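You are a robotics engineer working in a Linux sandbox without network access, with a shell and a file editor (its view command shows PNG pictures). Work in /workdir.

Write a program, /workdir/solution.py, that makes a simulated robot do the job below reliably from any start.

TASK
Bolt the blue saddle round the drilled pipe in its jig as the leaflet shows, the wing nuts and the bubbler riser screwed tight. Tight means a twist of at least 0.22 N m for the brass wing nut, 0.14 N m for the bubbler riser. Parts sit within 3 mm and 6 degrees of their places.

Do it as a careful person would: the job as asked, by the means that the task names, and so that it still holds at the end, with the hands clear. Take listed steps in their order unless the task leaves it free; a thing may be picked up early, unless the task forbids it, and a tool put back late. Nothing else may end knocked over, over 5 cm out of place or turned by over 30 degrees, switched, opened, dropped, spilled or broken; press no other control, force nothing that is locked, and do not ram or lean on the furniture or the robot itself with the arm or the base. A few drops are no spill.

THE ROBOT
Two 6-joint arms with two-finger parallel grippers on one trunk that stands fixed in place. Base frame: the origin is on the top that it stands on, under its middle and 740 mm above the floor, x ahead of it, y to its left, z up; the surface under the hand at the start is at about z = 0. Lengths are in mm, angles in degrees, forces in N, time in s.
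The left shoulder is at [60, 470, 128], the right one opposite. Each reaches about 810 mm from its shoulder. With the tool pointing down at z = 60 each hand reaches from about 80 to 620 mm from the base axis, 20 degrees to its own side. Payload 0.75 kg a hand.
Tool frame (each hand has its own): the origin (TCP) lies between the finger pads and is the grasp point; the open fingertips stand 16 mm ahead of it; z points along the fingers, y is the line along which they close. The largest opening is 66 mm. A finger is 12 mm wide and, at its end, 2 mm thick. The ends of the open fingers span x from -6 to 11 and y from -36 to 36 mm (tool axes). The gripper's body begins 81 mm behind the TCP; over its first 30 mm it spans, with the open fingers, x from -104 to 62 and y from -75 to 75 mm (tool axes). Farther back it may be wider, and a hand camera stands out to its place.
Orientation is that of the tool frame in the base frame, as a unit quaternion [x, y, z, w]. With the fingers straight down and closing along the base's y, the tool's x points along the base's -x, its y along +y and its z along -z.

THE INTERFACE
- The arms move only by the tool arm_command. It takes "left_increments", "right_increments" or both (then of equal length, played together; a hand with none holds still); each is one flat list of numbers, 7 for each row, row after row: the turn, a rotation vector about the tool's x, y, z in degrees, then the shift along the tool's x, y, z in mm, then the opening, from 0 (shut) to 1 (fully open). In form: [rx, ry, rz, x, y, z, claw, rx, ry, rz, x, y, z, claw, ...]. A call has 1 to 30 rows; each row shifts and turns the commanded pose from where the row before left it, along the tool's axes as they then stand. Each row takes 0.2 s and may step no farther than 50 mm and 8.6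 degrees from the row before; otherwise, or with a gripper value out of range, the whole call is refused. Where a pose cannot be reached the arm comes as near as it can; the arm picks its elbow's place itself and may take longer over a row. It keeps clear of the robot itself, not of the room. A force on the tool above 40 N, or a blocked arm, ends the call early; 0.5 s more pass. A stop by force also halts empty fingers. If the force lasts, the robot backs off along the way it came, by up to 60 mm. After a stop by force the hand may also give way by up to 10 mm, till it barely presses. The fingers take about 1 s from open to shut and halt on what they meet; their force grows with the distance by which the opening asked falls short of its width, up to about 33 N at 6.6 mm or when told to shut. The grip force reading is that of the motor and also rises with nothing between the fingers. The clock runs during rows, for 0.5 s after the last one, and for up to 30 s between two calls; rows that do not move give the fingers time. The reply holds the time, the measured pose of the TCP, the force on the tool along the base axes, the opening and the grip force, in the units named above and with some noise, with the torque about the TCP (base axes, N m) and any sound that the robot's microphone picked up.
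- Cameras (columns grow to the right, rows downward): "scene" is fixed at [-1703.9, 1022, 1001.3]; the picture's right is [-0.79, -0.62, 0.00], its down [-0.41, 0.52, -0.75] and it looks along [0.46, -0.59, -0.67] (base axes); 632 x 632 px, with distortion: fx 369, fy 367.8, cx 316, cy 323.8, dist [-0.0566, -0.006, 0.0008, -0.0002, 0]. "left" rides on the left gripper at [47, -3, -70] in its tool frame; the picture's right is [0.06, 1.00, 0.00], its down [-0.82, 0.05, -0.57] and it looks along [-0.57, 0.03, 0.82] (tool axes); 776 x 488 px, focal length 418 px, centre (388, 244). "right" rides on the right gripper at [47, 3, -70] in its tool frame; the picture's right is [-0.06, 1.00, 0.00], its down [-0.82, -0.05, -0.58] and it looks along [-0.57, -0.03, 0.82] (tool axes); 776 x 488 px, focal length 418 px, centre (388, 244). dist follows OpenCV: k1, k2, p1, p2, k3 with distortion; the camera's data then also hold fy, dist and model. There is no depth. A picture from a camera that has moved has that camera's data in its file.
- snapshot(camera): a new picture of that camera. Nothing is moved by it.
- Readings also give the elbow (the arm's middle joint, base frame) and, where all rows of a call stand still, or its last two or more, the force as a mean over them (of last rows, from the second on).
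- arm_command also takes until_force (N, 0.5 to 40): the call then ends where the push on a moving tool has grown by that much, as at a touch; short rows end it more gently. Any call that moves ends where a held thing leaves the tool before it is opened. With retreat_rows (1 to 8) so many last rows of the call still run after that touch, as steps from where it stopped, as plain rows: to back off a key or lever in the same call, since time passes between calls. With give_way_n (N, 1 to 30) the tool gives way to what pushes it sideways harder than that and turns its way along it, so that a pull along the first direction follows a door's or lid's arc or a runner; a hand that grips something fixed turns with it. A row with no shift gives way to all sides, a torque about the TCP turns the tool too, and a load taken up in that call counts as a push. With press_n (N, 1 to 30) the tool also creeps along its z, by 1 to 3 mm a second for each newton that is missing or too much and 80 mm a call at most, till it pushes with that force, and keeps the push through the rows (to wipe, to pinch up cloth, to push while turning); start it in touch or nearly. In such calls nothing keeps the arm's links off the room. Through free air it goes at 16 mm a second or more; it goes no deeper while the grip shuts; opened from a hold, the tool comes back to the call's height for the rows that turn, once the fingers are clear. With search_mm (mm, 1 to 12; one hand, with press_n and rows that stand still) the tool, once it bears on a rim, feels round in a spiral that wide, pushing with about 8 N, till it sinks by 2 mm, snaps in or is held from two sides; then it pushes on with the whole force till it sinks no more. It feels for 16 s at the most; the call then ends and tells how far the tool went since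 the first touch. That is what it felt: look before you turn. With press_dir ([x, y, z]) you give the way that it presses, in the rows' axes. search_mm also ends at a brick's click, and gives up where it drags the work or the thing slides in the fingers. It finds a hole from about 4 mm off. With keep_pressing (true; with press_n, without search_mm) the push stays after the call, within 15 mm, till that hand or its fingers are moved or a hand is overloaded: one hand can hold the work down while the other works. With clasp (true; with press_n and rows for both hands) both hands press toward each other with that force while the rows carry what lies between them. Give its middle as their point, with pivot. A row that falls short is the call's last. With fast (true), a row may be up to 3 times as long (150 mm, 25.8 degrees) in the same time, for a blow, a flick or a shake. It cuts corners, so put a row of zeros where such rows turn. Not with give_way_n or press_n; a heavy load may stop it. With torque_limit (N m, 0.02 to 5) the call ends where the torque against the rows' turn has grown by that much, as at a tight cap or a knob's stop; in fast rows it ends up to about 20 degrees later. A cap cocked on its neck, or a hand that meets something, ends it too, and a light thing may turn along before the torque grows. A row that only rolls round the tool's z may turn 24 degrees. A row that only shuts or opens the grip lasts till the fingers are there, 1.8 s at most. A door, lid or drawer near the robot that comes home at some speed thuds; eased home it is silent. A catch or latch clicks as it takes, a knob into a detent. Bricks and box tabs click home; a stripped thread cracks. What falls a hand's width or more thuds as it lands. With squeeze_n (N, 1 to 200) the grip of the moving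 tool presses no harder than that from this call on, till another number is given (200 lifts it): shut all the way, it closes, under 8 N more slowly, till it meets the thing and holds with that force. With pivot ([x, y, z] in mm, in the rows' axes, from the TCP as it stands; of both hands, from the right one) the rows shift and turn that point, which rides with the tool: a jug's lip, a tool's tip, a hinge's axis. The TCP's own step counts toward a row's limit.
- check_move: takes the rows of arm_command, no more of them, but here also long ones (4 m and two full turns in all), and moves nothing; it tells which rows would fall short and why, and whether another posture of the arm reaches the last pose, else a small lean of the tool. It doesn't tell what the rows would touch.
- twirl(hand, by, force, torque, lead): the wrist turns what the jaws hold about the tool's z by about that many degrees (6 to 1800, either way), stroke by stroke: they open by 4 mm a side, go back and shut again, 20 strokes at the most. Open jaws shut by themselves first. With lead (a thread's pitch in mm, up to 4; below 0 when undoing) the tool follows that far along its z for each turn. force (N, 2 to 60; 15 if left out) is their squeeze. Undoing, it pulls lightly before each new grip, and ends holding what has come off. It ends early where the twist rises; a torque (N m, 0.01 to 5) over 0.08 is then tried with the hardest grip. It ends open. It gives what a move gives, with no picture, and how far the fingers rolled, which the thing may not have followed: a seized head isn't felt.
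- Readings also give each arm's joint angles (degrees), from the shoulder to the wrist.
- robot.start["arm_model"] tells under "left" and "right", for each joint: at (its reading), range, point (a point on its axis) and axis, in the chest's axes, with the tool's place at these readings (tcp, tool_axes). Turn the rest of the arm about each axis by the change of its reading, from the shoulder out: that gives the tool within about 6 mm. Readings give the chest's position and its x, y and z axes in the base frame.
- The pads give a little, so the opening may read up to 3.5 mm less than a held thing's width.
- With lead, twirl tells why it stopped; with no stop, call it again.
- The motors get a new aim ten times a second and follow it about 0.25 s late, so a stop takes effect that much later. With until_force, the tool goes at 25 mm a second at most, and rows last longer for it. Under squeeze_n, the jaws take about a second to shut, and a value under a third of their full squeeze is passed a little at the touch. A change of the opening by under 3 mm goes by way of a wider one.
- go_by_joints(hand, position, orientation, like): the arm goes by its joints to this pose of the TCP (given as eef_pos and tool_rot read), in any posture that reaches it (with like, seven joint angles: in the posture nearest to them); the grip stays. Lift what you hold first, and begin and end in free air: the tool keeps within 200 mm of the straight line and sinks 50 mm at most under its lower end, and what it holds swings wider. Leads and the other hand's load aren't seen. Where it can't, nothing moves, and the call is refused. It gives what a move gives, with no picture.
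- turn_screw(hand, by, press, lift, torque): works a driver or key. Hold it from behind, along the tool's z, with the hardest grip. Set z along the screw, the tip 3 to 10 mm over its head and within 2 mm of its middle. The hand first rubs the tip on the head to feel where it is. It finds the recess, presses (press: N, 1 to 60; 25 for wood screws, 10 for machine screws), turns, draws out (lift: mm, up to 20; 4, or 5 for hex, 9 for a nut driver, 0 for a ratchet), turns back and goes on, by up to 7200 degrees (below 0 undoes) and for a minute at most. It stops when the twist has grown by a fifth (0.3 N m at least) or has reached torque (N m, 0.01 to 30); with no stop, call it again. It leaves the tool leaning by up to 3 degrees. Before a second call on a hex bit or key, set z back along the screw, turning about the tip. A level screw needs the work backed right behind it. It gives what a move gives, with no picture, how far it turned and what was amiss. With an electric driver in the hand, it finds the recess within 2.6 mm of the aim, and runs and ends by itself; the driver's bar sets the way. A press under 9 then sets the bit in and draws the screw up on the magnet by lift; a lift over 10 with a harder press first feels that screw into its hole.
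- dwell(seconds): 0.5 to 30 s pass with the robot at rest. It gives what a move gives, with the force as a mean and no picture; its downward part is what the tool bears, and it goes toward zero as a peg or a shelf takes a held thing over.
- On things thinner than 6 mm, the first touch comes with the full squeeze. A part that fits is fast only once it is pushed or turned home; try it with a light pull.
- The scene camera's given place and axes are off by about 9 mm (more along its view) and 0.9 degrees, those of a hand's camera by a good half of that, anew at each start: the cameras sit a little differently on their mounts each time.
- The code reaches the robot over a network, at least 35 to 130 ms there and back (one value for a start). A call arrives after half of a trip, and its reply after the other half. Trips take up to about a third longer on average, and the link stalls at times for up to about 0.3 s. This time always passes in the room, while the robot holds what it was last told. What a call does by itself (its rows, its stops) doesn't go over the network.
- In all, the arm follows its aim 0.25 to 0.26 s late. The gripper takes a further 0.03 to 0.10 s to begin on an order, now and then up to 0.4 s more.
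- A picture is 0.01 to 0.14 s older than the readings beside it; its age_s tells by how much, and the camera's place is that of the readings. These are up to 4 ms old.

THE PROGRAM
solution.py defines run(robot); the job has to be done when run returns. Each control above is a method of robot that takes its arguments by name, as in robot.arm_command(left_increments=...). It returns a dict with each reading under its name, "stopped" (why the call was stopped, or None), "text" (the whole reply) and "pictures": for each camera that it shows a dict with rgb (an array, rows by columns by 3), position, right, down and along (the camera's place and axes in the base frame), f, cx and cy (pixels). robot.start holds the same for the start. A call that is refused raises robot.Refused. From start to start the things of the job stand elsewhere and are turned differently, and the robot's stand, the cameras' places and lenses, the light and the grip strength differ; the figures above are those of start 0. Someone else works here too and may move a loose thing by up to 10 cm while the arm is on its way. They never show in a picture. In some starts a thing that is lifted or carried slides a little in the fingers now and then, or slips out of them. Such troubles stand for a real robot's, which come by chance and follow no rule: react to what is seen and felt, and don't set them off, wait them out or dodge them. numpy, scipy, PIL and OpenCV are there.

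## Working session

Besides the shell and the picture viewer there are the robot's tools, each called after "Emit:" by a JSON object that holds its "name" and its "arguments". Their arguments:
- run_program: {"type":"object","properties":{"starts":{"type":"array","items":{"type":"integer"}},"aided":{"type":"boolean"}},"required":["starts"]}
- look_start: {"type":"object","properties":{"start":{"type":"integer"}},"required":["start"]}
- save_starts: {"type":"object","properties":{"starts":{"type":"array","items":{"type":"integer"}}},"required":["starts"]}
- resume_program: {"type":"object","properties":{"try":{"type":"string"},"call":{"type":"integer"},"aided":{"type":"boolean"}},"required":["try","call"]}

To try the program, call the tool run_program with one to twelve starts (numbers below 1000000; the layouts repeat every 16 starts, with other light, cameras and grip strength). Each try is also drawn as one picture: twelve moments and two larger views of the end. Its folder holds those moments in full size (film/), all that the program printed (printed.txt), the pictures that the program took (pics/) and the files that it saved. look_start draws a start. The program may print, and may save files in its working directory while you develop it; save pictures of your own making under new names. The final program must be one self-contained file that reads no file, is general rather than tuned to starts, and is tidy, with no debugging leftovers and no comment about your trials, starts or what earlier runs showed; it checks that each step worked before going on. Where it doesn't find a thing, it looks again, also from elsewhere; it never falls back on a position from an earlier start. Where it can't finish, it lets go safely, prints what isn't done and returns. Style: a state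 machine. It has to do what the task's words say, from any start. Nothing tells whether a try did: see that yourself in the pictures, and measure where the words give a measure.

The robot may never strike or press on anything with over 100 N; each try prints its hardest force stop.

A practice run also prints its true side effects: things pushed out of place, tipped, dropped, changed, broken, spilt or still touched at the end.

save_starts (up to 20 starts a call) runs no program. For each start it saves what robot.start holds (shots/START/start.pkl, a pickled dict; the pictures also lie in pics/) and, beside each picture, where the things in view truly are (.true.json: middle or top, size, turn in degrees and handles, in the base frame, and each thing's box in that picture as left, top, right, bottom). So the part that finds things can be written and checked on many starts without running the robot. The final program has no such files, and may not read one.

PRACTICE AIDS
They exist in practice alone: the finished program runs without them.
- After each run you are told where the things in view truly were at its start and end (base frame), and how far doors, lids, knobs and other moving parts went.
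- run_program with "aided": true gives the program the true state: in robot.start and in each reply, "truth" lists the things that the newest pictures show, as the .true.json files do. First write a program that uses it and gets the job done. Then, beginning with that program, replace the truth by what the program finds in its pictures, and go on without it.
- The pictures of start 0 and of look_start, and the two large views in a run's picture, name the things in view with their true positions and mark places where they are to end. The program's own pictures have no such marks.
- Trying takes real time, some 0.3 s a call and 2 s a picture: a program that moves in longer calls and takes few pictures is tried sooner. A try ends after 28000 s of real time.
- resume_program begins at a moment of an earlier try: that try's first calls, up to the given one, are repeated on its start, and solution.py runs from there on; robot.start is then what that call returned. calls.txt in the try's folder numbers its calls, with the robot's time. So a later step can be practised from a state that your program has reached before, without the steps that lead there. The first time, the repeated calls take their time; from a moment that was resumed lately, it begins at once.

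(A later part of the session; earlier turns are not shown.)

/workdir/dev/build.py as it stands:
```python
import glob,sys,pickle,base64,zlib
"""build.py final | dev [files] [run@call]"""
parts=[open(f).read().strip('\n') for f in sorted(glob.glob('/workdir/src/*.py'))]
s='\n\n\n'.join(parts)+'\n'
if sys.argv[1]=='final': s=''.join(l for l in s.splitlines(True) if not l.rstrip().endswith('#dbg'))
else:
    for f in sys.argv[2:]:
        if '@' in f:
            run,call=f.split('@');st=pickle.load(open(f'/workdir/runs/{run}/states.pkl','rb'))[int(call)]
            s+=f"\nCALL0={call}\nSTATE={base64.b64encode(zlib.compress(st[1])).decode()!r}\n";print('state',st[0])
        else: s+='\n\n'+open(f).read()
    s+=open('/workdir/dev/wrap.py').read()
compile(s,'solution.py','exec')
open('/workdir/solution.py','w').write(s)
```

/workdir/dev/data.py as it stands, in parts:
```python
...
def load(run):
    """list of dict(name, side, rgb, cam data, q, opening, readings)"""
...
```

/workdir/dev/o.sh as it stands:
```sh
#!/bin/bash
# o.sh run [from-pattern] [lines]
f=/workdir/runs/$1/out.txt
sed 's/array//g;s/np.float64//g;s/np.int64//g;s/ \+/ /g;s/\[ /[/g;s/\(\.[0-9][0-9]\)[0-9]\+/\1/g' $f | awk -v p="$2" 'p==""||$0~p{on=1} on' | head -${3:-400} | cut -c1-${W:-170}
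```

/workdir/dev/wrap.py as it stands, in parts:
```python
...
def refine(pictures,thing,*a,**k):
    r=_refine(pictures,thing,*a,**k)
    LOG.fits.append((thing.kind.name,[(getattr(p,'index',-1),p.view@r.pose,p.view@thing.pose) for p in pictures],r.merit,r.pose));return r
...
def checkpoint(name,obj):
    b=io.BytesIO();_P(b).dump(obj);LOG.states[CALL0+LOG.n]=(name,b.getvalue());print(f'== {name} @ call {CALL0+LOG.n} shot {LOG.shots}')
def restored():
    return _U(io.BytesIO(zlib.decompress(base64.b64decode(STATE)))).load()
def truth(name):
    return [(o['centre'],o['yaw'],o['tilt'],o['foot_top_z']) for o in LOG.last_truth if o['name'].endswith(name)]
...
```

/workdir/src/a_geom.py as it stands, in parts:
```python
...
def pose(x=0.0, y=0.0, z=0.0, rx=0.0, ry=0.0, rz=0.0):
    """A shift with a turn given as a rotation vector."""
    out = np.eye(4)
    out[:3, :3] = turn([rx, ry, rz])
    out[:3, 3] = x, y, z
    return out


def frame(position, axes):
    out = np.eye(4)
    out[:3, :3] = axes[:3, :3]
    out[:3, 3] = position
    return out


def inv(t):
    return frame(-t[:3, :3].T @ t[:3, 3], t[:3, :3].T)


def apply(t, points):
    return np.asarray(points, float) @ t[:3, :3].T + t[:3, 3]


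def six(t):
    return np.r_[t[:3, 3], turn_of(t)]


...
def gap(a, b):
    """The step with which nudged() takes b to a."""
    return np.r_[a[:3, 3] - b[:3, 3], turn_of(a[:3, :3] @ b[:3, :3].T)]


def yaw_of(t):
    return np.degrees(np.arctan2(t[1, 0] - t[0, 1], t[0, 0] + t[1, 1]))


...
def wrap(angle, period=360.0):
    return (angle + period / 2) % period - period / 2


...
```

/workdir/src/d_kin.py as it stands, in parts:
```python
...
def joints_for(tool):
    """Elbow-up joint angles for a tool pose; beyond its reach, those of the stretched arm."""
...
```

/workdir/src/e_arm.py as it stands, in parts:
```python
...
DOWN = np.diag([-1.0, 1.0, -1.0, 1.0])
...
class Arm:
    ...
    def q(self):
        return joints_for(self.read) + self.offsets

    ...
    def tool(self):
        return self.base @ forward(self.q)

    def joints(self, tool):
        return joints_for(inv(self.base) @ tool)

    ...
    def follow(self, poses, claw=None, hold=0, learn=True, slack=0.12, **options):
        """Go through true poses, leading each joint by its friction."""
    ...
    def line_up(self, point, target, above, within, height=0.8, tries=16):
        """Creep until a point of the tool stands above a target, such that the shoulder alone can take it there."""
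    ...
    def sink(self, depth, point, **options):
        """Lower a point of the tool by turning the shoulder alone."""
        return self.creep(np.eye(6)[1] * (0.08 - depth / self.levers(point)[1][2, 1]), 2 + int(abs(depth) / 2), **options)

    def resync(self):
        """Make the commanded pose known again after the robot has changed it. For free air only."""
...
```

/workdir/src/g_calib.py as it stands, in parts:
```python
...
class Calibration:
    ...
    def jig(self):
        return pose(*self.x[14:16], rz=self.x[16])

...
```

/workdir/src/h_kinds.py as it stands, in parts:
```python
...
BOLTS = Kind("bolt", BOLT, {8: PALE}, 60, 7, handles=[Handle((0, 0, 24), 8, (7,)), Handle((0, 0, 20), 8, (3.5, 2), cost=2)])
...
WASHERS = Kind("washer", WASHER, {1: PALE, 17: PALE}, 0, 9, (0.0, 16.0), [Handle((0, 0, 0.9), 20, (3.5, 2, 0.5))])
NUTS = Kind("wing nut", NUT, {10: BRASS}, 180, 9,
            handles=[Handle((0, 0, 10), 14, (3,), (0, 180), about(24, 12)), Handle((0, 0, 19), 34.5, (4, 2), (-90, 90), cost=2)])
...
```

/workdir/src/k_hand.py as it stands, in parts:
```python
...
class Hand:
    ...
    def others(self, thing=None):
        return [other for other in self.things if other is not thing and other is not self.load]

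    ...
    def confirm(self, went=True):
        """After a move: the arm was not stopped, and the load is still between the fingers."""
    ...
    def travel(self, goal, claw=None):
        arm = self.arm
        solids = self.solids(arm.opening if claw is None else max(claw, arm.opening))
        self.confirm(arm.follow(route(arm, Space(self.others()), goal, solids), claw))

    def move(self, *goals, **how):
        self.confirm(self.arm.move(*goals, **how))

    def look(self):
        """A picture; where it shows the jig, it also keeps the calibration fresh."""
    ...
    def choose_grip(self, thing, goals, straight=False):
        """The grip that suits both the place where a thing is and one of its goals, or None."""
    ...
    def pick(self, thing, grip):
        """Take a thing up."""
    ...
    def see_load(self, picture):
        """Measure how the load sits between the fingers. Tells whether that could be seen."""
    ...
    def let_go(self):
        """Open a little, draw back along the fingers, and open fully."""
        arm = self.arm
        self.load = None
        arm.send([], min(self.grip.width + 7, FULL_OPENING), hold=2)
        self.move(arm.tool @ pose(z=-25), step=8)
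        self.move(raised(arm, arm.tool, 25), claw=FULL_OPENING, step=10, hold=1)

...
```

```bash
cd /workdir && cat > dev/x12.py <<'E'
def rep(A,tag):
    r=A.reply;print('   ',tag,'tip',apply(A.tool,[3,0,16]),'q6',A.q[5].round(1),'lag',(joints_for(A.command)+A.offsets-A.q)[5].round(2),'F',r['right_wrist_force'],'T',r['right_wrist_torque'],'o',A.opening,r['right_finger_force'],r['time_s'])
FORK=inv(pose(z=14.5)@DOWN@pose(-3,0,-16))
def helix(A,axis,hold,wrists,heights):
    zero=A.joints(axis@inv(hold))[5]
    return [axis@pose(z=z,rz=zero-w)@inv(hold) for w,z in zip(wrists,np.broadcast_to(heights,len(wrists)))]
def span(a,b,step): return np.linspace(a,b,2+int(abs(b-a)/step))[1:]
def see(H,nut):
    p=H.look();s=refine([p],nut,(0.7,0.7,1.5,1.5,1.5,12),[t for t in H.others(nut) if t.kind not in (BOLTS,WASHERS)],(8,6,4,2.5,1.5,1,1))
    print('see',round(s.merit,2),gap(s.pose,nut.pose),six(inv(H.jig.pose)@s.pose),truth('nut'),truth('washer'),truth('outlet'),truth('bolt'))
    if s.merit>.35: nut.pose=s.pose
def strokes(H,nut,bolt,count,limit,fast=False):
    A=H.arm;axis=H.jig.pose@pose(*apply(bolt.seat,[0,0,31.2])[:2])
    def wing(): return wrap(A.joints(frame(nut.pose[:3,3],pose(rz=yaw_of(nut.pose)))@inv(FORK))[5]+75,180)-75
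    H.move(helix(A,axis,FORK,[wing()],nut.pose[2,3]+22)[0],claw=34,step=20,swing=24,fast=True)
    see(H,nut);z=nut.pose[2,3];a=wing()
    H.move(helix(A,axis,FORK,[a],z+13)[0],claw=16,step=20,swing=24,fast=True,hold=1)
    for k in range(count):
        A.follow(helix(A,axis,FORK,[a]*3,z+np.array([6,1,0])),learn=False);rep(A,'down')
        w=span(a,125,24 if fast else 8.2)
        ok=A.follow(helix(A,axis,FORK,w,z-.625*(w-a)/223),learn=False,torque_limit=limit,**({'fast':True} if fast else {}));rep(A,'drive')
        b=A.q[5];z-=1.25*(b-a-43)/360
        nut.pose=helix(A,axis,FORK,[b-43],z)[0]@FORK
        last=not ok or k==count-1
        a=b-223
        A.follow(helix(A,axis,FORK,[b-20,b-30,b-35,b-35],z+np.array([0,7,13,13]))+([] if last else helix(A,axis,FORK,[*span(b-35,a,24),a],z+13)),learn=False,fast=True)
        if last: break
    H.move(pose(z=25)@A.tool,claw=40)
    if not ok: A.resync()
    see(H,nut)
    return not ok
def body(robot):
    J=restored();H=J.hand;A=H.arm
    first=J.nut;see(H,first)
    bolt=J.steps[0].part
    seat=pose(*apply(bolt.seat,[0,0,31.2]))
    nut=max((t for t in H.things if t.kind is NUTS),key=lambda t:t.pose[0,3])
    grip=H.choose_grip(nut,[H.jig.pose@seat@pose(rz=a) for a in range(0,360,30)],True)
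    H.pick(nut,grip)
    seat=min((seat@pose(rz=a) for a in range(0,360,5)),key=lambda s:abs(A.joints(H.jig.pose@s@inv(H.hold))[5]+158))
    over=lambda h:pose(z=h)@H.jig.pose@seat@inv(H.hold)
    error=lambda:gap(A.tool@H.hold,H.jig.pose@seat)
    H.travel(over(30));H.see_load(H.look());print('jig',H.calibration.support,error())
    H.move(over(5),step=8);H.see_load(H.look());print('jig',H.calibration.support,error(),truth('nut'))
    H.move(over(2.5),step=8)
    point=H.hold[:3,3]
    print(A.line_up(point,apply(H.jig.pose,seat[:3,3]),2,0.4),error())
    for d in (3.5,3):
        A.sink(error()[2]+d if d==3.5 else d,point);print('sunk',error());rep(A,'')
    z0=error()[2];axis=H.jig.pose@seat
    w=span(A.q[5],163,8.2)
    A.follow(helix(A,axis,H.hold,w,z0-3.5-1.25*(w-w[0])/360),learn=False);rep(A,'turn');print(error())
    H.confirm();H.let_go();see(H,nut)
    J.nuts=[first,nut];checkpoint('two',J)
    bolts=[J.steps[1].part,bolt]
    strokes(H,first,bolts[0],6,.25,True)
    strokes(H,nut,bolts[1],6,.25)
    checkpoint('near',J)
    strokes(H,first,bolts[0],4,.25)
    strokes(H,nut,bolts[1],12,.25)
    strokes(H,first,bolts[0],6,.25)
    checkpoint('tight',J)
E
python3 dev/build.py dev dev/x12.py 018_start3@329
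```

```text
state released
```

Emit:
{"name": "resume_program", "arguments": {"try": "018_start3", "call": 329, "aided": true}}

```text
start 3: the program ran to its end; ended at 798 s after 124 calls; force stops 0; side effects: none; picture: runs/019_start3/film.png
truly, at the start (base frame, mm): lower saddle half middle [181.0, -78.0, 10.0], turned -146.0 degrees; drilled pipe middle [430.0, -212.0, 25.0], turned -90.0 degrees; saddle outlet middle [471.0, -483.0, 22.0], turned 173.0 degrees; saddle bolt middle [380.0, -56.0, 15.0], turned -34.0 degrees; brass wing nut middle [425.0, -370.0, 12.0], turned -131.0 degrees; brass wing nut middle [326.0, -433.0, 12.0], turned -179.0 degrees; bubbler riser middle [154.0, -176.0, 44.0], turned 144.0 degrees; torn diaphragm middle [440.0, 330.0, 16.0], turned -90.0 degrees; green valve bonnet middle [350.0, 650.0, 29.0], turned -90.0 degrees; valve leaflet middle [629.0, 460.0, 133.0], turned -90.0 degrees; tray middle [380.0, 225.0, 12.0], turned -90.0 degrees; test gauge middle [245.0, -600.0, 44.0], turned -90.0 degrees; pipe rest middle [429.0, -212.0, 11.0], turned -90.0 degrees; pump parts board middle [160.0, -600.0, 10.0], turned -90.0 degrees; washer board middle [364.0, 71.0, 8.0], turned -98.0 degrees
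truly, at the end (base frame, mm): lower saddle half middle [301.0, -190.0, 36.0], turned 90.0 degrees; drilled pipe middle [301.0, -191.0, 48.0], turned -90.0 degrees; orange grommet middle [300.0, -190.0, 67.0], turned 124.0 degrees; saddle outlet middle [301.0, -190.0, 72.0], turned -90.0 degrees; saddle washer middle [341.0, -190.0, 55.0], turned -4.0 degrees; saddle bolt middle [260.0, -190.0, 51.0], turned -96.0 degrees; saddle washer middle [261.0, -190.0, 56.0], turned -131.0 degrees; brass wing nut middle [340.0, -190.0, 68.0], turned -149.0 degrees; brass wing nut middle [260.0, -190.0, 69.0], turned 146.0 degrees; bubbler riser middle [154.0, -176.0, 44.0], turned 144.0 degrees; pipe rest middle [429.0, -212.0, 11.0], turned -90.0 degrees; torn diaphragm middle [440.0, 330.0, 16.0], turned -90.0 degrees; green valve bonnet middle [350.0, 650.0, 29.0], turned -90.0 degrees; valve leaflet middle [629.0, 460.0, 133.0], turned -90.0 degrees; washer board middle [364.0, 71.0, 8.0], turned -98.0 degrees; tray middle [380.0, 225.0, 12.0], turned -90.0 degrees
49.0, 1, [56.0, 79.0]), ([260.0, -190.0, 69.0], 146.0, 1, [57.0, 80.0])] [([341.0, -190.0, 55.0], -4.0, 1, [54.0, 56.0]), ([261.0, -190.0, 56.0], -131.0, 1, [55.0, 57.0])] [([301.0, -190.0, 72.0], -90.0, 1, [49.0, 94.0])] [([260.0, -190.0, 51.0], -96.0, 0, [36.0, 66.0])]
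== tight @ call 453 shot 17
 cpu 20
```

```bash
cd /workdir; W=420 dev/o.sh 019_start3
```

```text
see 0.6 [0.09 -0.41 -0.69 0.06 0.15 -2.56] [-40.23 0.61 62.55 -0.5 0.13 -100.77] [([425.0, -370.0, 12.0], -131.0, 0, [0.0, 23.0]), ([260.0, -190.0, 74.0], 79.0, 0, [63.0, 86.0])] [([340.0, -190.0, 57.0], 2.0, 1, [55.0, 58.0]), ([260.0, -190.0, 55.0], -131.0, 1, [54.0, 56.0])] [([300.0, -190.0, 72.0], -90.0, 1, [49.0, 95.0])] [([340.0, -190.0, 51.0], -30.0, 0, [35.0, 66.0]), ([260.0, -190.0, 51.0], -96.0, 0, [35.0, 66
 grip wing nut 0.0 (([0., 0., 10.]), ([2.5, 0. , 13. ]), ((0), (0), (0)))
 pick 16 0.74 0.77 [-0.32 0.36 0.31 0.52 -0.3 0.28]
 pick 2 0.67 0.72 [0.22 -0.26 0.07 -0.06 -0.58 -0.1 ]
 settled [0.98 0.28 0.34 0.12 0.24 0.22]
 shut 13.5 25.9 [1.23 0.85 1.13 0.04 0.46 0.24]
 load 0.63 13.5 [-0.44 -0.21 -0.69 0.42 0.13 -0.06]
 load 0.69 13.5 [0.61 -0.07 0.03 0.1 2.52 -0.1 ]
jig 0.67 [1.63 0.58 28.69 1.12 -1.98 0.07]
 load 0.62 13.5 [0.65 0.2 -0.8 -0.45 0.93 0.01]
jig 0.82 [0.42 1.73 4.99 0.35 -1.17 0.39] [([339.0, -189.0, 82.0], 25.0, 1, [70.0, 94.0]), ([260.0, -190.0, 74.0], 79.0, 0, [63.0, 86.0])]
True [0.61 0.24 2.28 0.29 0.17 -0.06]
sunk [0.69 0.29 -1.51 -0.13 0.43 -0.07]
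 tip [338.15 -180.93 71.44] q6 -160.6 lag -0.11 F [-1.7, -2.4, 3.7] T [0.11, -0.02, 0.01] o 13.5 25.2 528.9
sunk [1.29 0.75 -1.34 -0.28 0.63 -0.05]
 tip [338.77 -180.45 71.63] q6 -160.7 lag 0.07 F [-4.0, -3.8, 9.0] T [0.03, -0.03, -0.02] o 13.5 26.3 530.1
 turn tip [337.97 -181.27 70.19] q6 164.0 lag 0.33 F [-3.5, -4.8, 3.4] T [0.0, 0.01, 0.1] o 13.5 26.1 539.9
[-0.05 0.48 -2.76 -0.15 -0.05 37.28]
see 0.5 [-0.03 0.11 -0.24 -0.97 1.36 4.39] [39.86 0.42 63.2 -1.95 -0.28 -113.31] [([340.0, -190.0, 74.0], 67.0, 0, [63.0, 86.0]), ([260.0, -190.0, 74.0], 79.0, 0, [63.0, 86.0])] [([341.0, -190.0, 57.0], 2.0, 1, [55.0, 58.0])] [([300.0, -190.0, 72.0], -90.0, 1, [48.0, 95.0])] [([340.0, -190.0, 51.0], -36.0, 0, [35.0, 66.0])]
== two @ call 357 shot 7
see 0.79 [0.44 -0.61 -0.2 1.52 -0.45 -0.16] [-39.78 -0.06 62.35 1.02 1.11 -100.92] [([340.0, -190.0, 74.0], 67.0, 0, [63.0, 86.0]), ([260.0, -190.0, 74.0], 79.0, 0, [63.0, 86.0])] [([341.0, -190.0, 57.0], 2.0, 1, [55.0, 58.0]), ([260.0, -190.0, 55.0], -131.0, 1, [53.0, 56.0])] [([300.0, -190.0, 72.0], -90.0, 1, [48.0, 95.0])] [([260.0, -190.0, 51.0], -96.0, 0, [35.0, 66.0])]
 down tip [258.65 -181.81 77.19] q6 -24.4 lag -0.12 F [0.1, 0.3, 1.7] T [-0.01, 0.04, -0.01] o 16.0 0.1 551.1
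 drive tip [258.9 -182.25 76.06] q6 124.2 lag 0.54 F [1.2, 3.9, -1.0] T [0.03, 0.03, 0.06] o 16.1 0.6 553.2
 down tip [259.34 -181.53 76.53] q6 -98.1 lag -0.04 F [2.1, 1.4, 1.4] T [-0.04, 0.0, -0.08] o 16.2 0.1 557.8
 drive tip [258.56 -182.34 75.28] q6 123.9 lag 0.86 F [2.0, 3.2, -1.0] T [-0.11, 0.0, 0.08] o 15.9 0.2 561.0
 down tip [259.52 -182.07 76.29] q6 -98.4 lag -0.33 F [-0.4, -0.5, 1.0] T [-0.06, 0.02, -0.03] o 15.8 0.0 565.5
 drive tip [258.75 -182.63 74.77] q6 124.0 lag 0.77 F [2.6, 4.0, -0.5] T [-0.09, -0.02, 0.07] o 16.2 1.5 568.2
 down tip [258.65 -182.42 75.82] q6 -98.7 lag 0.1 F [0.6, 0.6, 1.3] T [-0.06, -0.04, -0.04] o 15.7 0.0 572.6
 drive tip [258.66 -182.68 73.73] q6 123.9 lag 0.88 F [2.2, 3.7, -0.2] T [-0.05, 0.0, 0.1] o 16.1 1.1 575.3
 down tip [259.56 -182.66 74.88] q6 -98.4 lag -0.32 F [0.0, -0.1, 1.7] T [-0.04, 0.02, -0.03] o 15.9 0.1 579.8
 drive tip [258.18 -182.2 73.04] q6 123.8 lag 0.95 F [2.5, 3.7, -1.7] T [-0.05, -0.01, 0.09] o 15.9 1.1 582.5
 down tip [258.93 -182.56 74.08] q6 -98.9 lag 0.02 F [-0.6, -0.4, 1.5] T [-0.05, -0.02, -0.01] o 15.3 0.1 587.0
 drive tip [258.32 -182.42 72.5 ] q6 124.5 lag 0.29 F [1.4, 3.9, -0.3] T [-0.02, 0.05, 0.04] o 15.9 0.7 589.6
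see 0.56 [-0.5 0.22 -0.44 -0.49 -0.51 3.53] [-40.29 0.05 58.41 -0.38 -0.6 -23.9 ] [([340.0, -190.0, 74.0], 67.0, 0, [63.0, 86.0]), ([260.0, -190.0, 71.0], 156.0, 0, [59.0, 82.0])] [([260.0, -190.0, 55.0], -131.0, 2, [53.0, 56.0])] [([300.0, -190.0, 72.0], -90.0, 2, [48.0, 95.0])] [([260.0, -190.0, 51.0], -96.0, 0, [35.0, 66.0])]
see 0.75 [0.24 -0.18 -0.5 1.77 -1.49 -0.03] [40.09 0.18 62.7 0.69 0.43 -113.34] [([340.0, -190.0, 74.0], 67.0, 0, [63.0, 86.0])] [([341.0, -190.0, 57.0], 2.0, 2, [56.0, 58.0]), ([260.0, -190.0, 55.0], -131.0, 2, [53.0, 56.0])] [([300.0, -190.0, 72.0], -90.0, 2, [48.0, 95.0])] [([340.0, -190.0, 51.0], -36.0, 0, [35.0, 66.0])]
 down tip [339.16 -180.74 77.95] q6 -21.5 lag -0.01 F [0.5, 0.0, 1.6] T [-0.08, 0.0, 0.06] o 15.2 0.1 598.5
 drive tip [338.54 -180.58 76.71] q6 124.6 lag 0.15 F [2.8, 3.3, -2.0] T [0.02, 0.07, 0.09] o 16.0 0.6 602.8
 down tip [339.79 -180.81 77.55] q6 -97.9 lag -0.01 F [0.6, 0.3, 1.5] T [-0.08, 0.04, 0.02] o 15.7 0.1 607.5
 drive tip [337.8 -180.74 75.55] q6 124.3 lag 0.47 F [1.8, 3.5, -1.7] T [0.03, 0.01, 0.06] o 15.8 1.5 613.9
 down tip [339.65 -181.16 77.72] q6 -98.2 lag -0.05 F [0.7, 0.9, 1.5] T [-0.01, 0.04, 0.01] o 15.5 0.0 618.5
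 drive tip [338.3 -180.04 74.75] q6 124.3 lag 0.43 F [1.8, 3.8, -0.8] T [0.02, -0.02, 0.09] o 16.0 0.8 624.9
 down tip [338.81 -179.97 75.28] q6 -98.3 lag 0.09 F [0.5, 1.4, 0.0] T [-0.04, -0.01, 0.04] o 15.7 0.2 629.5
 drive tip [338.11 -180.34 74.15] q6 124.3 lag 0.43 F [2.0, 2.8, -1.1] T [0.06, -0.01, 0.08] o 16.2 1.2 636.0
 down tip [339.61 -181.07 76.21] q6 -98.1 lag -0.1 F [0.0, 0.5, 1.5] T [-0.04, 0.05, 0.08] o 15.6 0.1 640.5
 drive tip [337.71 -180.55 73.55] q6 124.2 lag 0.56 F [2.5, 2.3, -3.0] T [0.08, -0.1, 0.06] o 16.2 1.5 646.9
 down tip [339.37 -180.98 75.46] q6 -98.4 lag 0.04 F [0.9, -0.1, 1.7] T [-0.03, 0.08, 0.03] o 15.8 0.0 651.4
 drive tip [338.25 -180.16 73.23] q6 124.3 lag 0.47 F [2.7, 3.8, -1.2] T [0.0, 0.06, 0.07] o 16.0 1.1 657.8
see 0.54 [-0.06 0.3 -0.51 -0.68 -0.18 4.14] [39.89 0.15 58.71 -0.6 -0.38 -32.34] [([340.0, -190.0, 71.0], 148.0, 0, [59.0, 82.0])] [([340.0, -190.0, 58.0], 2.0, 2, [56.0, 59.0])] [([299.0, -190.0, 72.0], -90.0, 2, [47.0, 96.0])] [([340.0, -190.0, 51.0], -36.0, 0, [35.0, 66.0])]
== near @ call 403 shot 11
see 0.71 [0.48 0.15 0.43 1.01 1.14 0.23] [-39.79 0.19 58.84 0.41 0.71 -23.68] [([260.0, -190.0, 71.0], 156.0, 0, [59.0, 82.0])] [([260.0, -190.0, 54.0], -131.0, 2, [52.0, 56.0])] [([299.0, -190.0, 72.0], -90.0, 2, [47.0, 96.0])] [([260.0, -190.0, 51.0], -96.0, 0, [35.0, 66.0])]
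 down tip [258.72 -181.83 73.9 ] q6 -101.6 lag 0.06 F [1.3, -0.5, 1.6] T [-0.11, 0.02, 0.05] o 15.4 0.0 667.7
 drive tip [258.06 -181.91 72.22] q6 124.1 lag 0.81 F [0.8, 3.5, -2.0] T [-0.01, -0.06, 0.11] o 16.3 1.2 674.2
 down tip [259.69 -181.83 73.42] q6 -98.3 lag -0.24 F [0.4, -0.4, 2.3] T [-0.06, 0.04, 0.03] o 15.5 0.1 678.7
 drive tip [258.14 -182.1 71.74] q6 124.2 lag 0.65 F [2.0, 3.6, -2.5] T [-0.05, -0.05, 0.09] o 16.1 1.6 685.2
 down tip [259.86 -182.17 73.1 ] q6 -97.9 lag -0.47 F [0.9, 1.0, 2.1] T [-0.06, 0.07, -0.03] o 15.6 0.0 689.7
 drive tip [258.54 -182.11 70.89] q6 124.4 lag 0.5 F [1.3, 4.0, -1.3] T [0.02, 0.04, 0.06] o 16.0 1.3 696.3
 down tip [258.72 -182.51 71.5 ] q6 -97.6 lag -0.17 F [0.7, 0.3, 1.3] T [-0.05, 0.05, -0.03] o 15.5 0.1 700.9
 drive tip [258.26 -182.07 70.43] q6 124.0 lag 0.88 F [1.6, 2.8, -0.9] T [-0.08, -0.02, 0.11] o 16.0 1.7 707.4
see 0.57 [-0.47 0.29 -0.21 -0.56 -0.58 3.38] [-40.24 0.14 56.11 -0.43 -0.69 -23.61] [([340.0, -190.0, 71.0], 148.0, 0, [59.0, 82.0]), ([260.0, -190.0, 68.0], 157.0, 0, [57.0, 80.0])] [([260.0, -190.0, 54.0], -131.0, 3, [52.0, 55.0])] [([299.0, -190.0, 72.0], -90.0, 3, [47.0, 96.0])] [([260.0, -190.0, 51.0], -97.0, 0, [35.0, 66.0])]
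see 0.69 [0.46 0.05 0.49 0.8 0.47 0.06] [40.35 0.16 59.2 0.06 0.29 -32.28] [([340.0, -190.0, 71.0], 148.0, 0, [59.0, 82.0])] [([340.0, -190.0, 58.0], 2.0, 3, [56.0, 59.0])] [([299.0, -190.0, 72.0], -90.0, 3, [47.0, 96.0])] [([340.0, -190.0, 51.0], -36.0, 0, [35.0, 66.0])]
 down tip [339.29 -180.23 74.46] q6 -102.5 lag 0.08 F [-0.5, -0.2, 2.8] T [-0.04, 0.05, 0.07] o 15.3 0.1 718.1
 drive tip [338.21 -180.51 71.98] q6 124.3 lag 0.52 F [1.7, 2.4, -1.2] T [0.03, -0.01, 0.06] o 16.3 1.7 724.8
 down tip [339.35 -180.03 73.22] q6 -98.2 lag 0.15 F [0.2, 0.0, 1.5] T [-0.08, 0.01, -0.01] o 15.5 0.0 729.2
 drive tip [338.57 -180.71 70.89] q6 124.7 lag 0.19 F [2.6, 3.8, -2.4] T [-0.01, 0.03, 0.12] o 15.9 1.5 735.7
 down tip [339.14 -179.31 73.05] q6 -97.9 lag 0.21 F [0.2, -0.5, 1.4] T [-0.01, 0.05, -0.03] o 15.6 0.1 740.2
 drive tip [339.11 -180.05 71.15] q6 124.1 lag 0.71 F [0.6, 2.1, 0.3] T [0.02, 0.0, 0.06] o 16.3 1.4 746.7
 down tip [339.31 -179.86 72.29] q6 -98.5 lag -0.15 F [0.6, 0.4, 1.2] T [-0.07, 0.02, -0.03] o 15.5 0.1 751.3
 drive tip [338.04 -180.52 70.28] q6 124.6 lag 0.23 F [2.5, 3.2, -1.2] T [-0.04, 0.06, 0.08] o 15.8 1.7 758.0
 down tip [339.13 -179.75 72.42] q6 -97.8 lag 0.01 F [0.6, 0.4, 1.6] T [-0.01, 0.02, 0.05] o 15.3 0.0 762.5
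 drive tip [338.41 -180.5 69.19] q6 124.2 lag 0.6 F [2.2, 4.1, -1.6] T [-0.01, -0.02, 0.12] o 15.8 1.1 769.0
 down tip [339.48 -180.17 71.08] q6 -98.4 lag 0.29 F [0.9, 0.5, 2.3] T [-0.06, 0.07, 0.03] o 15.9 0.1 773.5
 ! 111 stopped in row 22 (right hand): the torque grew by the amount asked; the commanded pose is now the measured one ["right joints allow a turn about the tool's z of: [110.0, -230.0]", 'stopped in row 22 (right hand): the torque grew by the amount asked; the commanded pose is now the measured one']
 drive tip [337.5 -180.82 69.42] q6 58.9 lag 0.0 F [-0.4, -0.7, -0.1] T [0.1, 0.02, -0.03] o 16.0 1.9 780.6
see 0.69 [0.17 0.27 -0.17 0.25 -0.15 2.05] [40.09 0.1 55.5 0.2 -0.22 30.93] [([340.0, -190.0, 68.0], -149.0, 1, [56.0, 79.0])] [([341.0, -190.0, 55.0], -4.0, 1, [54.0, 56.0])] [([301.0, -190.0, 72.0], -90.0, 1, [49.0, 94.0])] [([340.0, -190.0, 51.0], -40.0, 0, [36.0, 66.0])]
see 0.63 [0.51 0.11 0.65 0.83 1.12 0.3 ] [-39.74 0.22 56.77 0.19 0.57 -23.31] [([260.0, -190.0, 69.0], 157.0, 1, [57.0, 80.0])] [([261.0, -190.0, 56.0], -131.0, 1, [55.0, 57.0])] [([301.0, -190.0, 72.0], -90.0, 1, [49.0, 94.0])] [([260.0, -190.0, 51.0], -96.0, 0, [36.0, 66.0])]
 down tip [258.77 -182.19 70.91] q6 -102.1 lag 0.09 F [-0.5, 0.4, 1.0] T [-0.03, 0.04, 0.05] o 15.6 0.1 792.2
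 ! 120 stopped in row 9 (right hand): the torque grew by the amount asked; the commanded pose is now the measured one ["right joints allow a turn about the tool's z of: [220.0, -130.0]", 'stopped in row 9 (right hand): the torque grew by the amount asked; the commanded pose is now the measured one']
 drive tip [258.22 -182.3 70.16] q6 -45.6 lag 0.0 F [-1.2, -0.3, 0.5] T [0.07, 0.06, -0.03] o 16.7 2.8 794.8
 ! 121 stopped in row 3 (right hand): the held thing left the tool; the commanded pose is now the measured one ["right joints allow a turn about the tool's z of: [230.0, -110.0]", 'stopped in row 3 (right hand): the held thing left the tool; the commanded pose is now the measured one']
see 0.76 [0.07 0.15 0.08 0.18 0.57 2.9 ] [-39.72 -0.03 56.8 0.8 0. 145.59] [([340.0, -190.0, 68.0], -149.0, 1, [56.0, 79.0]), ([260.0, -190.0, 69.0], 146.0, 1, [57.0, 80.0])] [([341.0, -190.0, 55.0], -4.0, 1, [54.0, 56.0]), ([261.0, -190.0, 56.0], -131.0, 1, [55.0, 57.0])] [([301.0, -190.0, 72.0], -90.0, 1, [49.0, 94.0])] [([260.0, -190.0, 51.0], -96.0, 0, [36.0, 66.0])]
== tight @ call 453 shot 17
```

```bash
cd /workdir && dev/o.sh 016_start4 "fetch lower" 30; python3 - <<'E'
import pickle,numpy as np
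L=pickle.load(open('runs/016_start4/log.pkl','rb'))
for i,(n,k,r) in enumerate(L):
    if r.get('stopped'):
        for n,k,r in L[i-4:i+1]: print(n,len(k.get('right_increments',[]))//7,r.get('time_s'),r.get('right_eef_pos'),r.get('right_opening'),r.get('stopped'))
        print(r['text'])
import json,collections
D=collections.defaultdict(list)
for s in range(16):
    seen={}
    for c in ('scene','left','right'):
        for o in json.load(open(f'shots/{s}/pics/000_{c}.true.json'))['things']: seen[(o['name'],tuple(o['centre']))]=o
    for o in seen.values():
        if o['centre'][1]<260: D[o['name']].append((s,*[int(v) for v in o['centre'][:2]],int(o['foot_top_z'][1])))
for k,v in D.items():
    if not k.startswith(('saddle b','brass','saddle w','lower','saddle o')): print(k,v)
E
```

```text
>> fetch lower saddle half 170.9
 grip lower saddle half 0.0 (([0., -21., 17.]), ([2.5, 0. , 10. ]), ((-90), (0), (0)))
 pick 16 0.92 0.93 [-0.18 -0.27 -0.04 -0.04 -0.34 -0.2 ]
 pick 2 0.86 0.83 [0.15 0.07 0.18 -0.26 -0.23 -0.04]
 settled [0.69 0.74 0.78 0.3 0.09 -0.24]
 shut 47.3 20.6 [0.4 -0.27 0.9 0.08 0.23 -0.14]
 load 0.83 47.3 [0.81 0.01 0.13 -0.55 0.06 -0.47]
>> fit lower saddle half 184.2
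 ! 123 stopped in row 9 (right hand): the held thing left the tool; the commanded pose is now the measured one ["right joints allow a turn about the tool's z of: [150.0, 
TROUBLE the lower saddle half is not in the hand
>> recover lower saddle half 187.3
>> choose lower saddle half 190.9
== choose lower saddle half @ call 126 shot 35
>> fetch lower saddle half 190.9
>> find lower saddle half 190.9
 found lower saddle half [(([140.43, -67.28, 19.34, -178.4 , -21.96, 0.54]), (0.84))]
>> fetch lower saddle half 203.7
 grip lower saddle half inf None
TROUBLE no grip
>> recover lower saddle half 203.7
>> choose lower saddle half 208.6
== choose lower saddle half @ call 135 shot 38
>> fetch lower saddle half 208.6
 grip lower saddle half inf None
TROUBLE no grip
>> recover lower saddle half 208.6
>> choose lower saddle half 212.0
== choose lower saddle half @ call 138 shot 38
>> fetch lower saddle half 212.0
 grip lower saddle half inf None
arm_command 2 181.3 [159.3, -113.1, 28.8] 60.1 None
arm_command 2 183.0 [159.0, -114.1, 28.9] 47.3 None
arm_command 3 184.2 [158.9, -113.4, 59.1] 47.3 None
snapshot 0 None None None None
arm_command 18 187.3 [206.5, -126.5, 129.9] 0.2 stopped in row 9 (right hand): the held thing left the tool; the commanded pose is now the measured one
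time_s: 187.3
left_eef_pos: [394.3, 469.8, 201.6]
left_tool_rot: [0.002, 1.0, 0.003, -0.01]
left_wrist_force: [-0.4, 0.0, -1.3]
left_wrist_torque: [0.02, -0.02, -0.02]
left_opening: 66.0
left_finger_force: 0.0
left_joint angles: [0.2, -3.7, 0.0, 99.4, -0.3, 85.6, -0.1]
left_elbow: [98.5, 468.7, 428.9]
right_eef_pos: [206.5, -126.5, 129.9]
right_tool_rot: [-0.378, 0.926, 0.017, -0.005]
right_wrist_force: [0.0, 2.1, 0.4]
right_wrist_torque: [-0.07, -0.01, -0.05]
right_opening: 0.2
right_finger_force: 14.7
right_joint angles: [65.9, 4.9, 0.0, 103.1, 1.9, 71.2, 20.9]
right_elbow: [96.1, -390.0, 421.7]
right joints allow a turn about the tool's z of: [150.0, -190.0]
chest position: [0.1, -0.1, 128.0]
chest axes: [[1.0, 0.0, 0.0], [0.0, 1.0, 0.0], [0.0, 0.0, 1.0]]
stopped in row 9 (right hand): the held thing left the tool; the commanded pose is now the measured one
drilled pipe [(0, 470, -127, 33), (1, 414, -262, 42), (2, 429, -124, 42), (3, 430, -212, 42), (4, 420, -174, 42), (5, 420, -96, 42), (6, 406, -179, 42), (7, 393, -198, 42), (8, 441, -170, 42), (9, 437, -463, 33), (10, 426, -352, 42), (11, 418, -273, 42), (12, 361, -274, 42), (13, 408, -306, 42), (14, 430, -184, 42), (15, 407, -201, 42)]
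bubbler riser [(0, 433, -507, 88), (1, 178, -307, 88), (2, 228, -453, 88), (3, 154, -176, 88), (4, 360, -493, 88), (5, 450, -431, 88), (6, 211, -418, 88), (7, 323, -316, 88), (8, 432, -385, 88), (9, 260, -335, 88), (10, 201, -301, 88), (11, 165, -327, 88), (12, 190, -378, 88), (13, 200, -535, 88), (14, 186, -108, 88), (15, 321, -383, 88)]
pump parts board [(0, 160, -600, 20), (3, 160, -600, 20), (4, 160, -600, 20), (6, 160, -600, 20), (7, 110, -650, 20), (9, 160, -600, 20), (10, 160, -700, 20), (12, 110, -650, 20), (15, 160, -600, 20)]
tray [(0, 380, 225, 24), (1, 380, 225, 24), (2, 380, 225, 24), (3, 380, 225, 24), (4, 380, 225, 24), (5, 380, 225, 24), (6, 380, 225, 24), (7, 330, 175, 24), (8, 380, 225, 24), (9, 380, 225, 24), (10, 380, 125, 24), (11, 380, 225, 24), (12, 330, 175, 24), (13, 380, 125, 24), (14, 380, 225, 24), (15, 380, 225, 24)]
new diaphragm [(0, 270, 245, 32), (1, 270, 245, 32), (2, 270, 245, 32), (5, 270, 245, 32), (7, 220, 195, 32), (8, 270, 245, 32), (9, 270, 245, 32), (10, 270, 145, 32), (11, 270, 245, 32), (12, 220, 195, 32), (13, 270, 145, 32), (14, 270, 245, 32), (15, 270, 245, 32)]
pipe rest [(0, 425, -190, 21), (1, 413, -261, 21), (2, 428, -124, 21), (3, 429, -212, 21), (5, 419, -96, 21), (6, 405, -179, 21), (7, 392, -198, 21), (8, 440, -170, 21), (9, 425, -190, 21), (10, 425, -352, 21), (11, 417, -273, 21), (12, 360, -274, 21), (13, 406, -306, 21), (14, 429, -184, 21), (15, 406, -201, 21)]
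washer board [(1, 203, 118, 16), (2, 338, 113, 16), (3, 364, 71, 16), (4, 352, 119, 16), (5, 340, 104, 16), (8, 199, 22, 16), (11, 402, 93, 16), (12, 204, -44, 16), (14, 299, 121, 16)]
saddle leaflet [(1, 610, -227, 265), (5, 578, -156, 265), (6, 624, -267, 265), (7, 568, -362, 265), (8, 622, -211, 265), (10, 601, -302, 265), (11, 580, -241, 265), (12, 546, -252, 265), (13, 612, -326, 265), (14, 612, -140, 265)]
test gauge [(1, 245, -600, 81), (2, 245, -600, 81), (3, 245, -600, 81), (4, 245, -600, 81), (5, 245, -600, 81), (6, 245, -600, 81), (7, 195, -650, 81), (8, 245, -600, 81), (9, 245, -600, 81), (10, 245, -700, 81), (11, 245, -600, 81), (15, 245, -600, 81)]
orange grommet [(2, 422, 98, 29), (8, 453, 95, 21), (12, 335, -108, 21), (14, 424, -11, 21)]
pump leaflet [(4, 459, -835, 265), (9, 459, -835, 265)]
torn diaphragm [(10, 440, 230, 32), (13, 440, 230, 32)]
```

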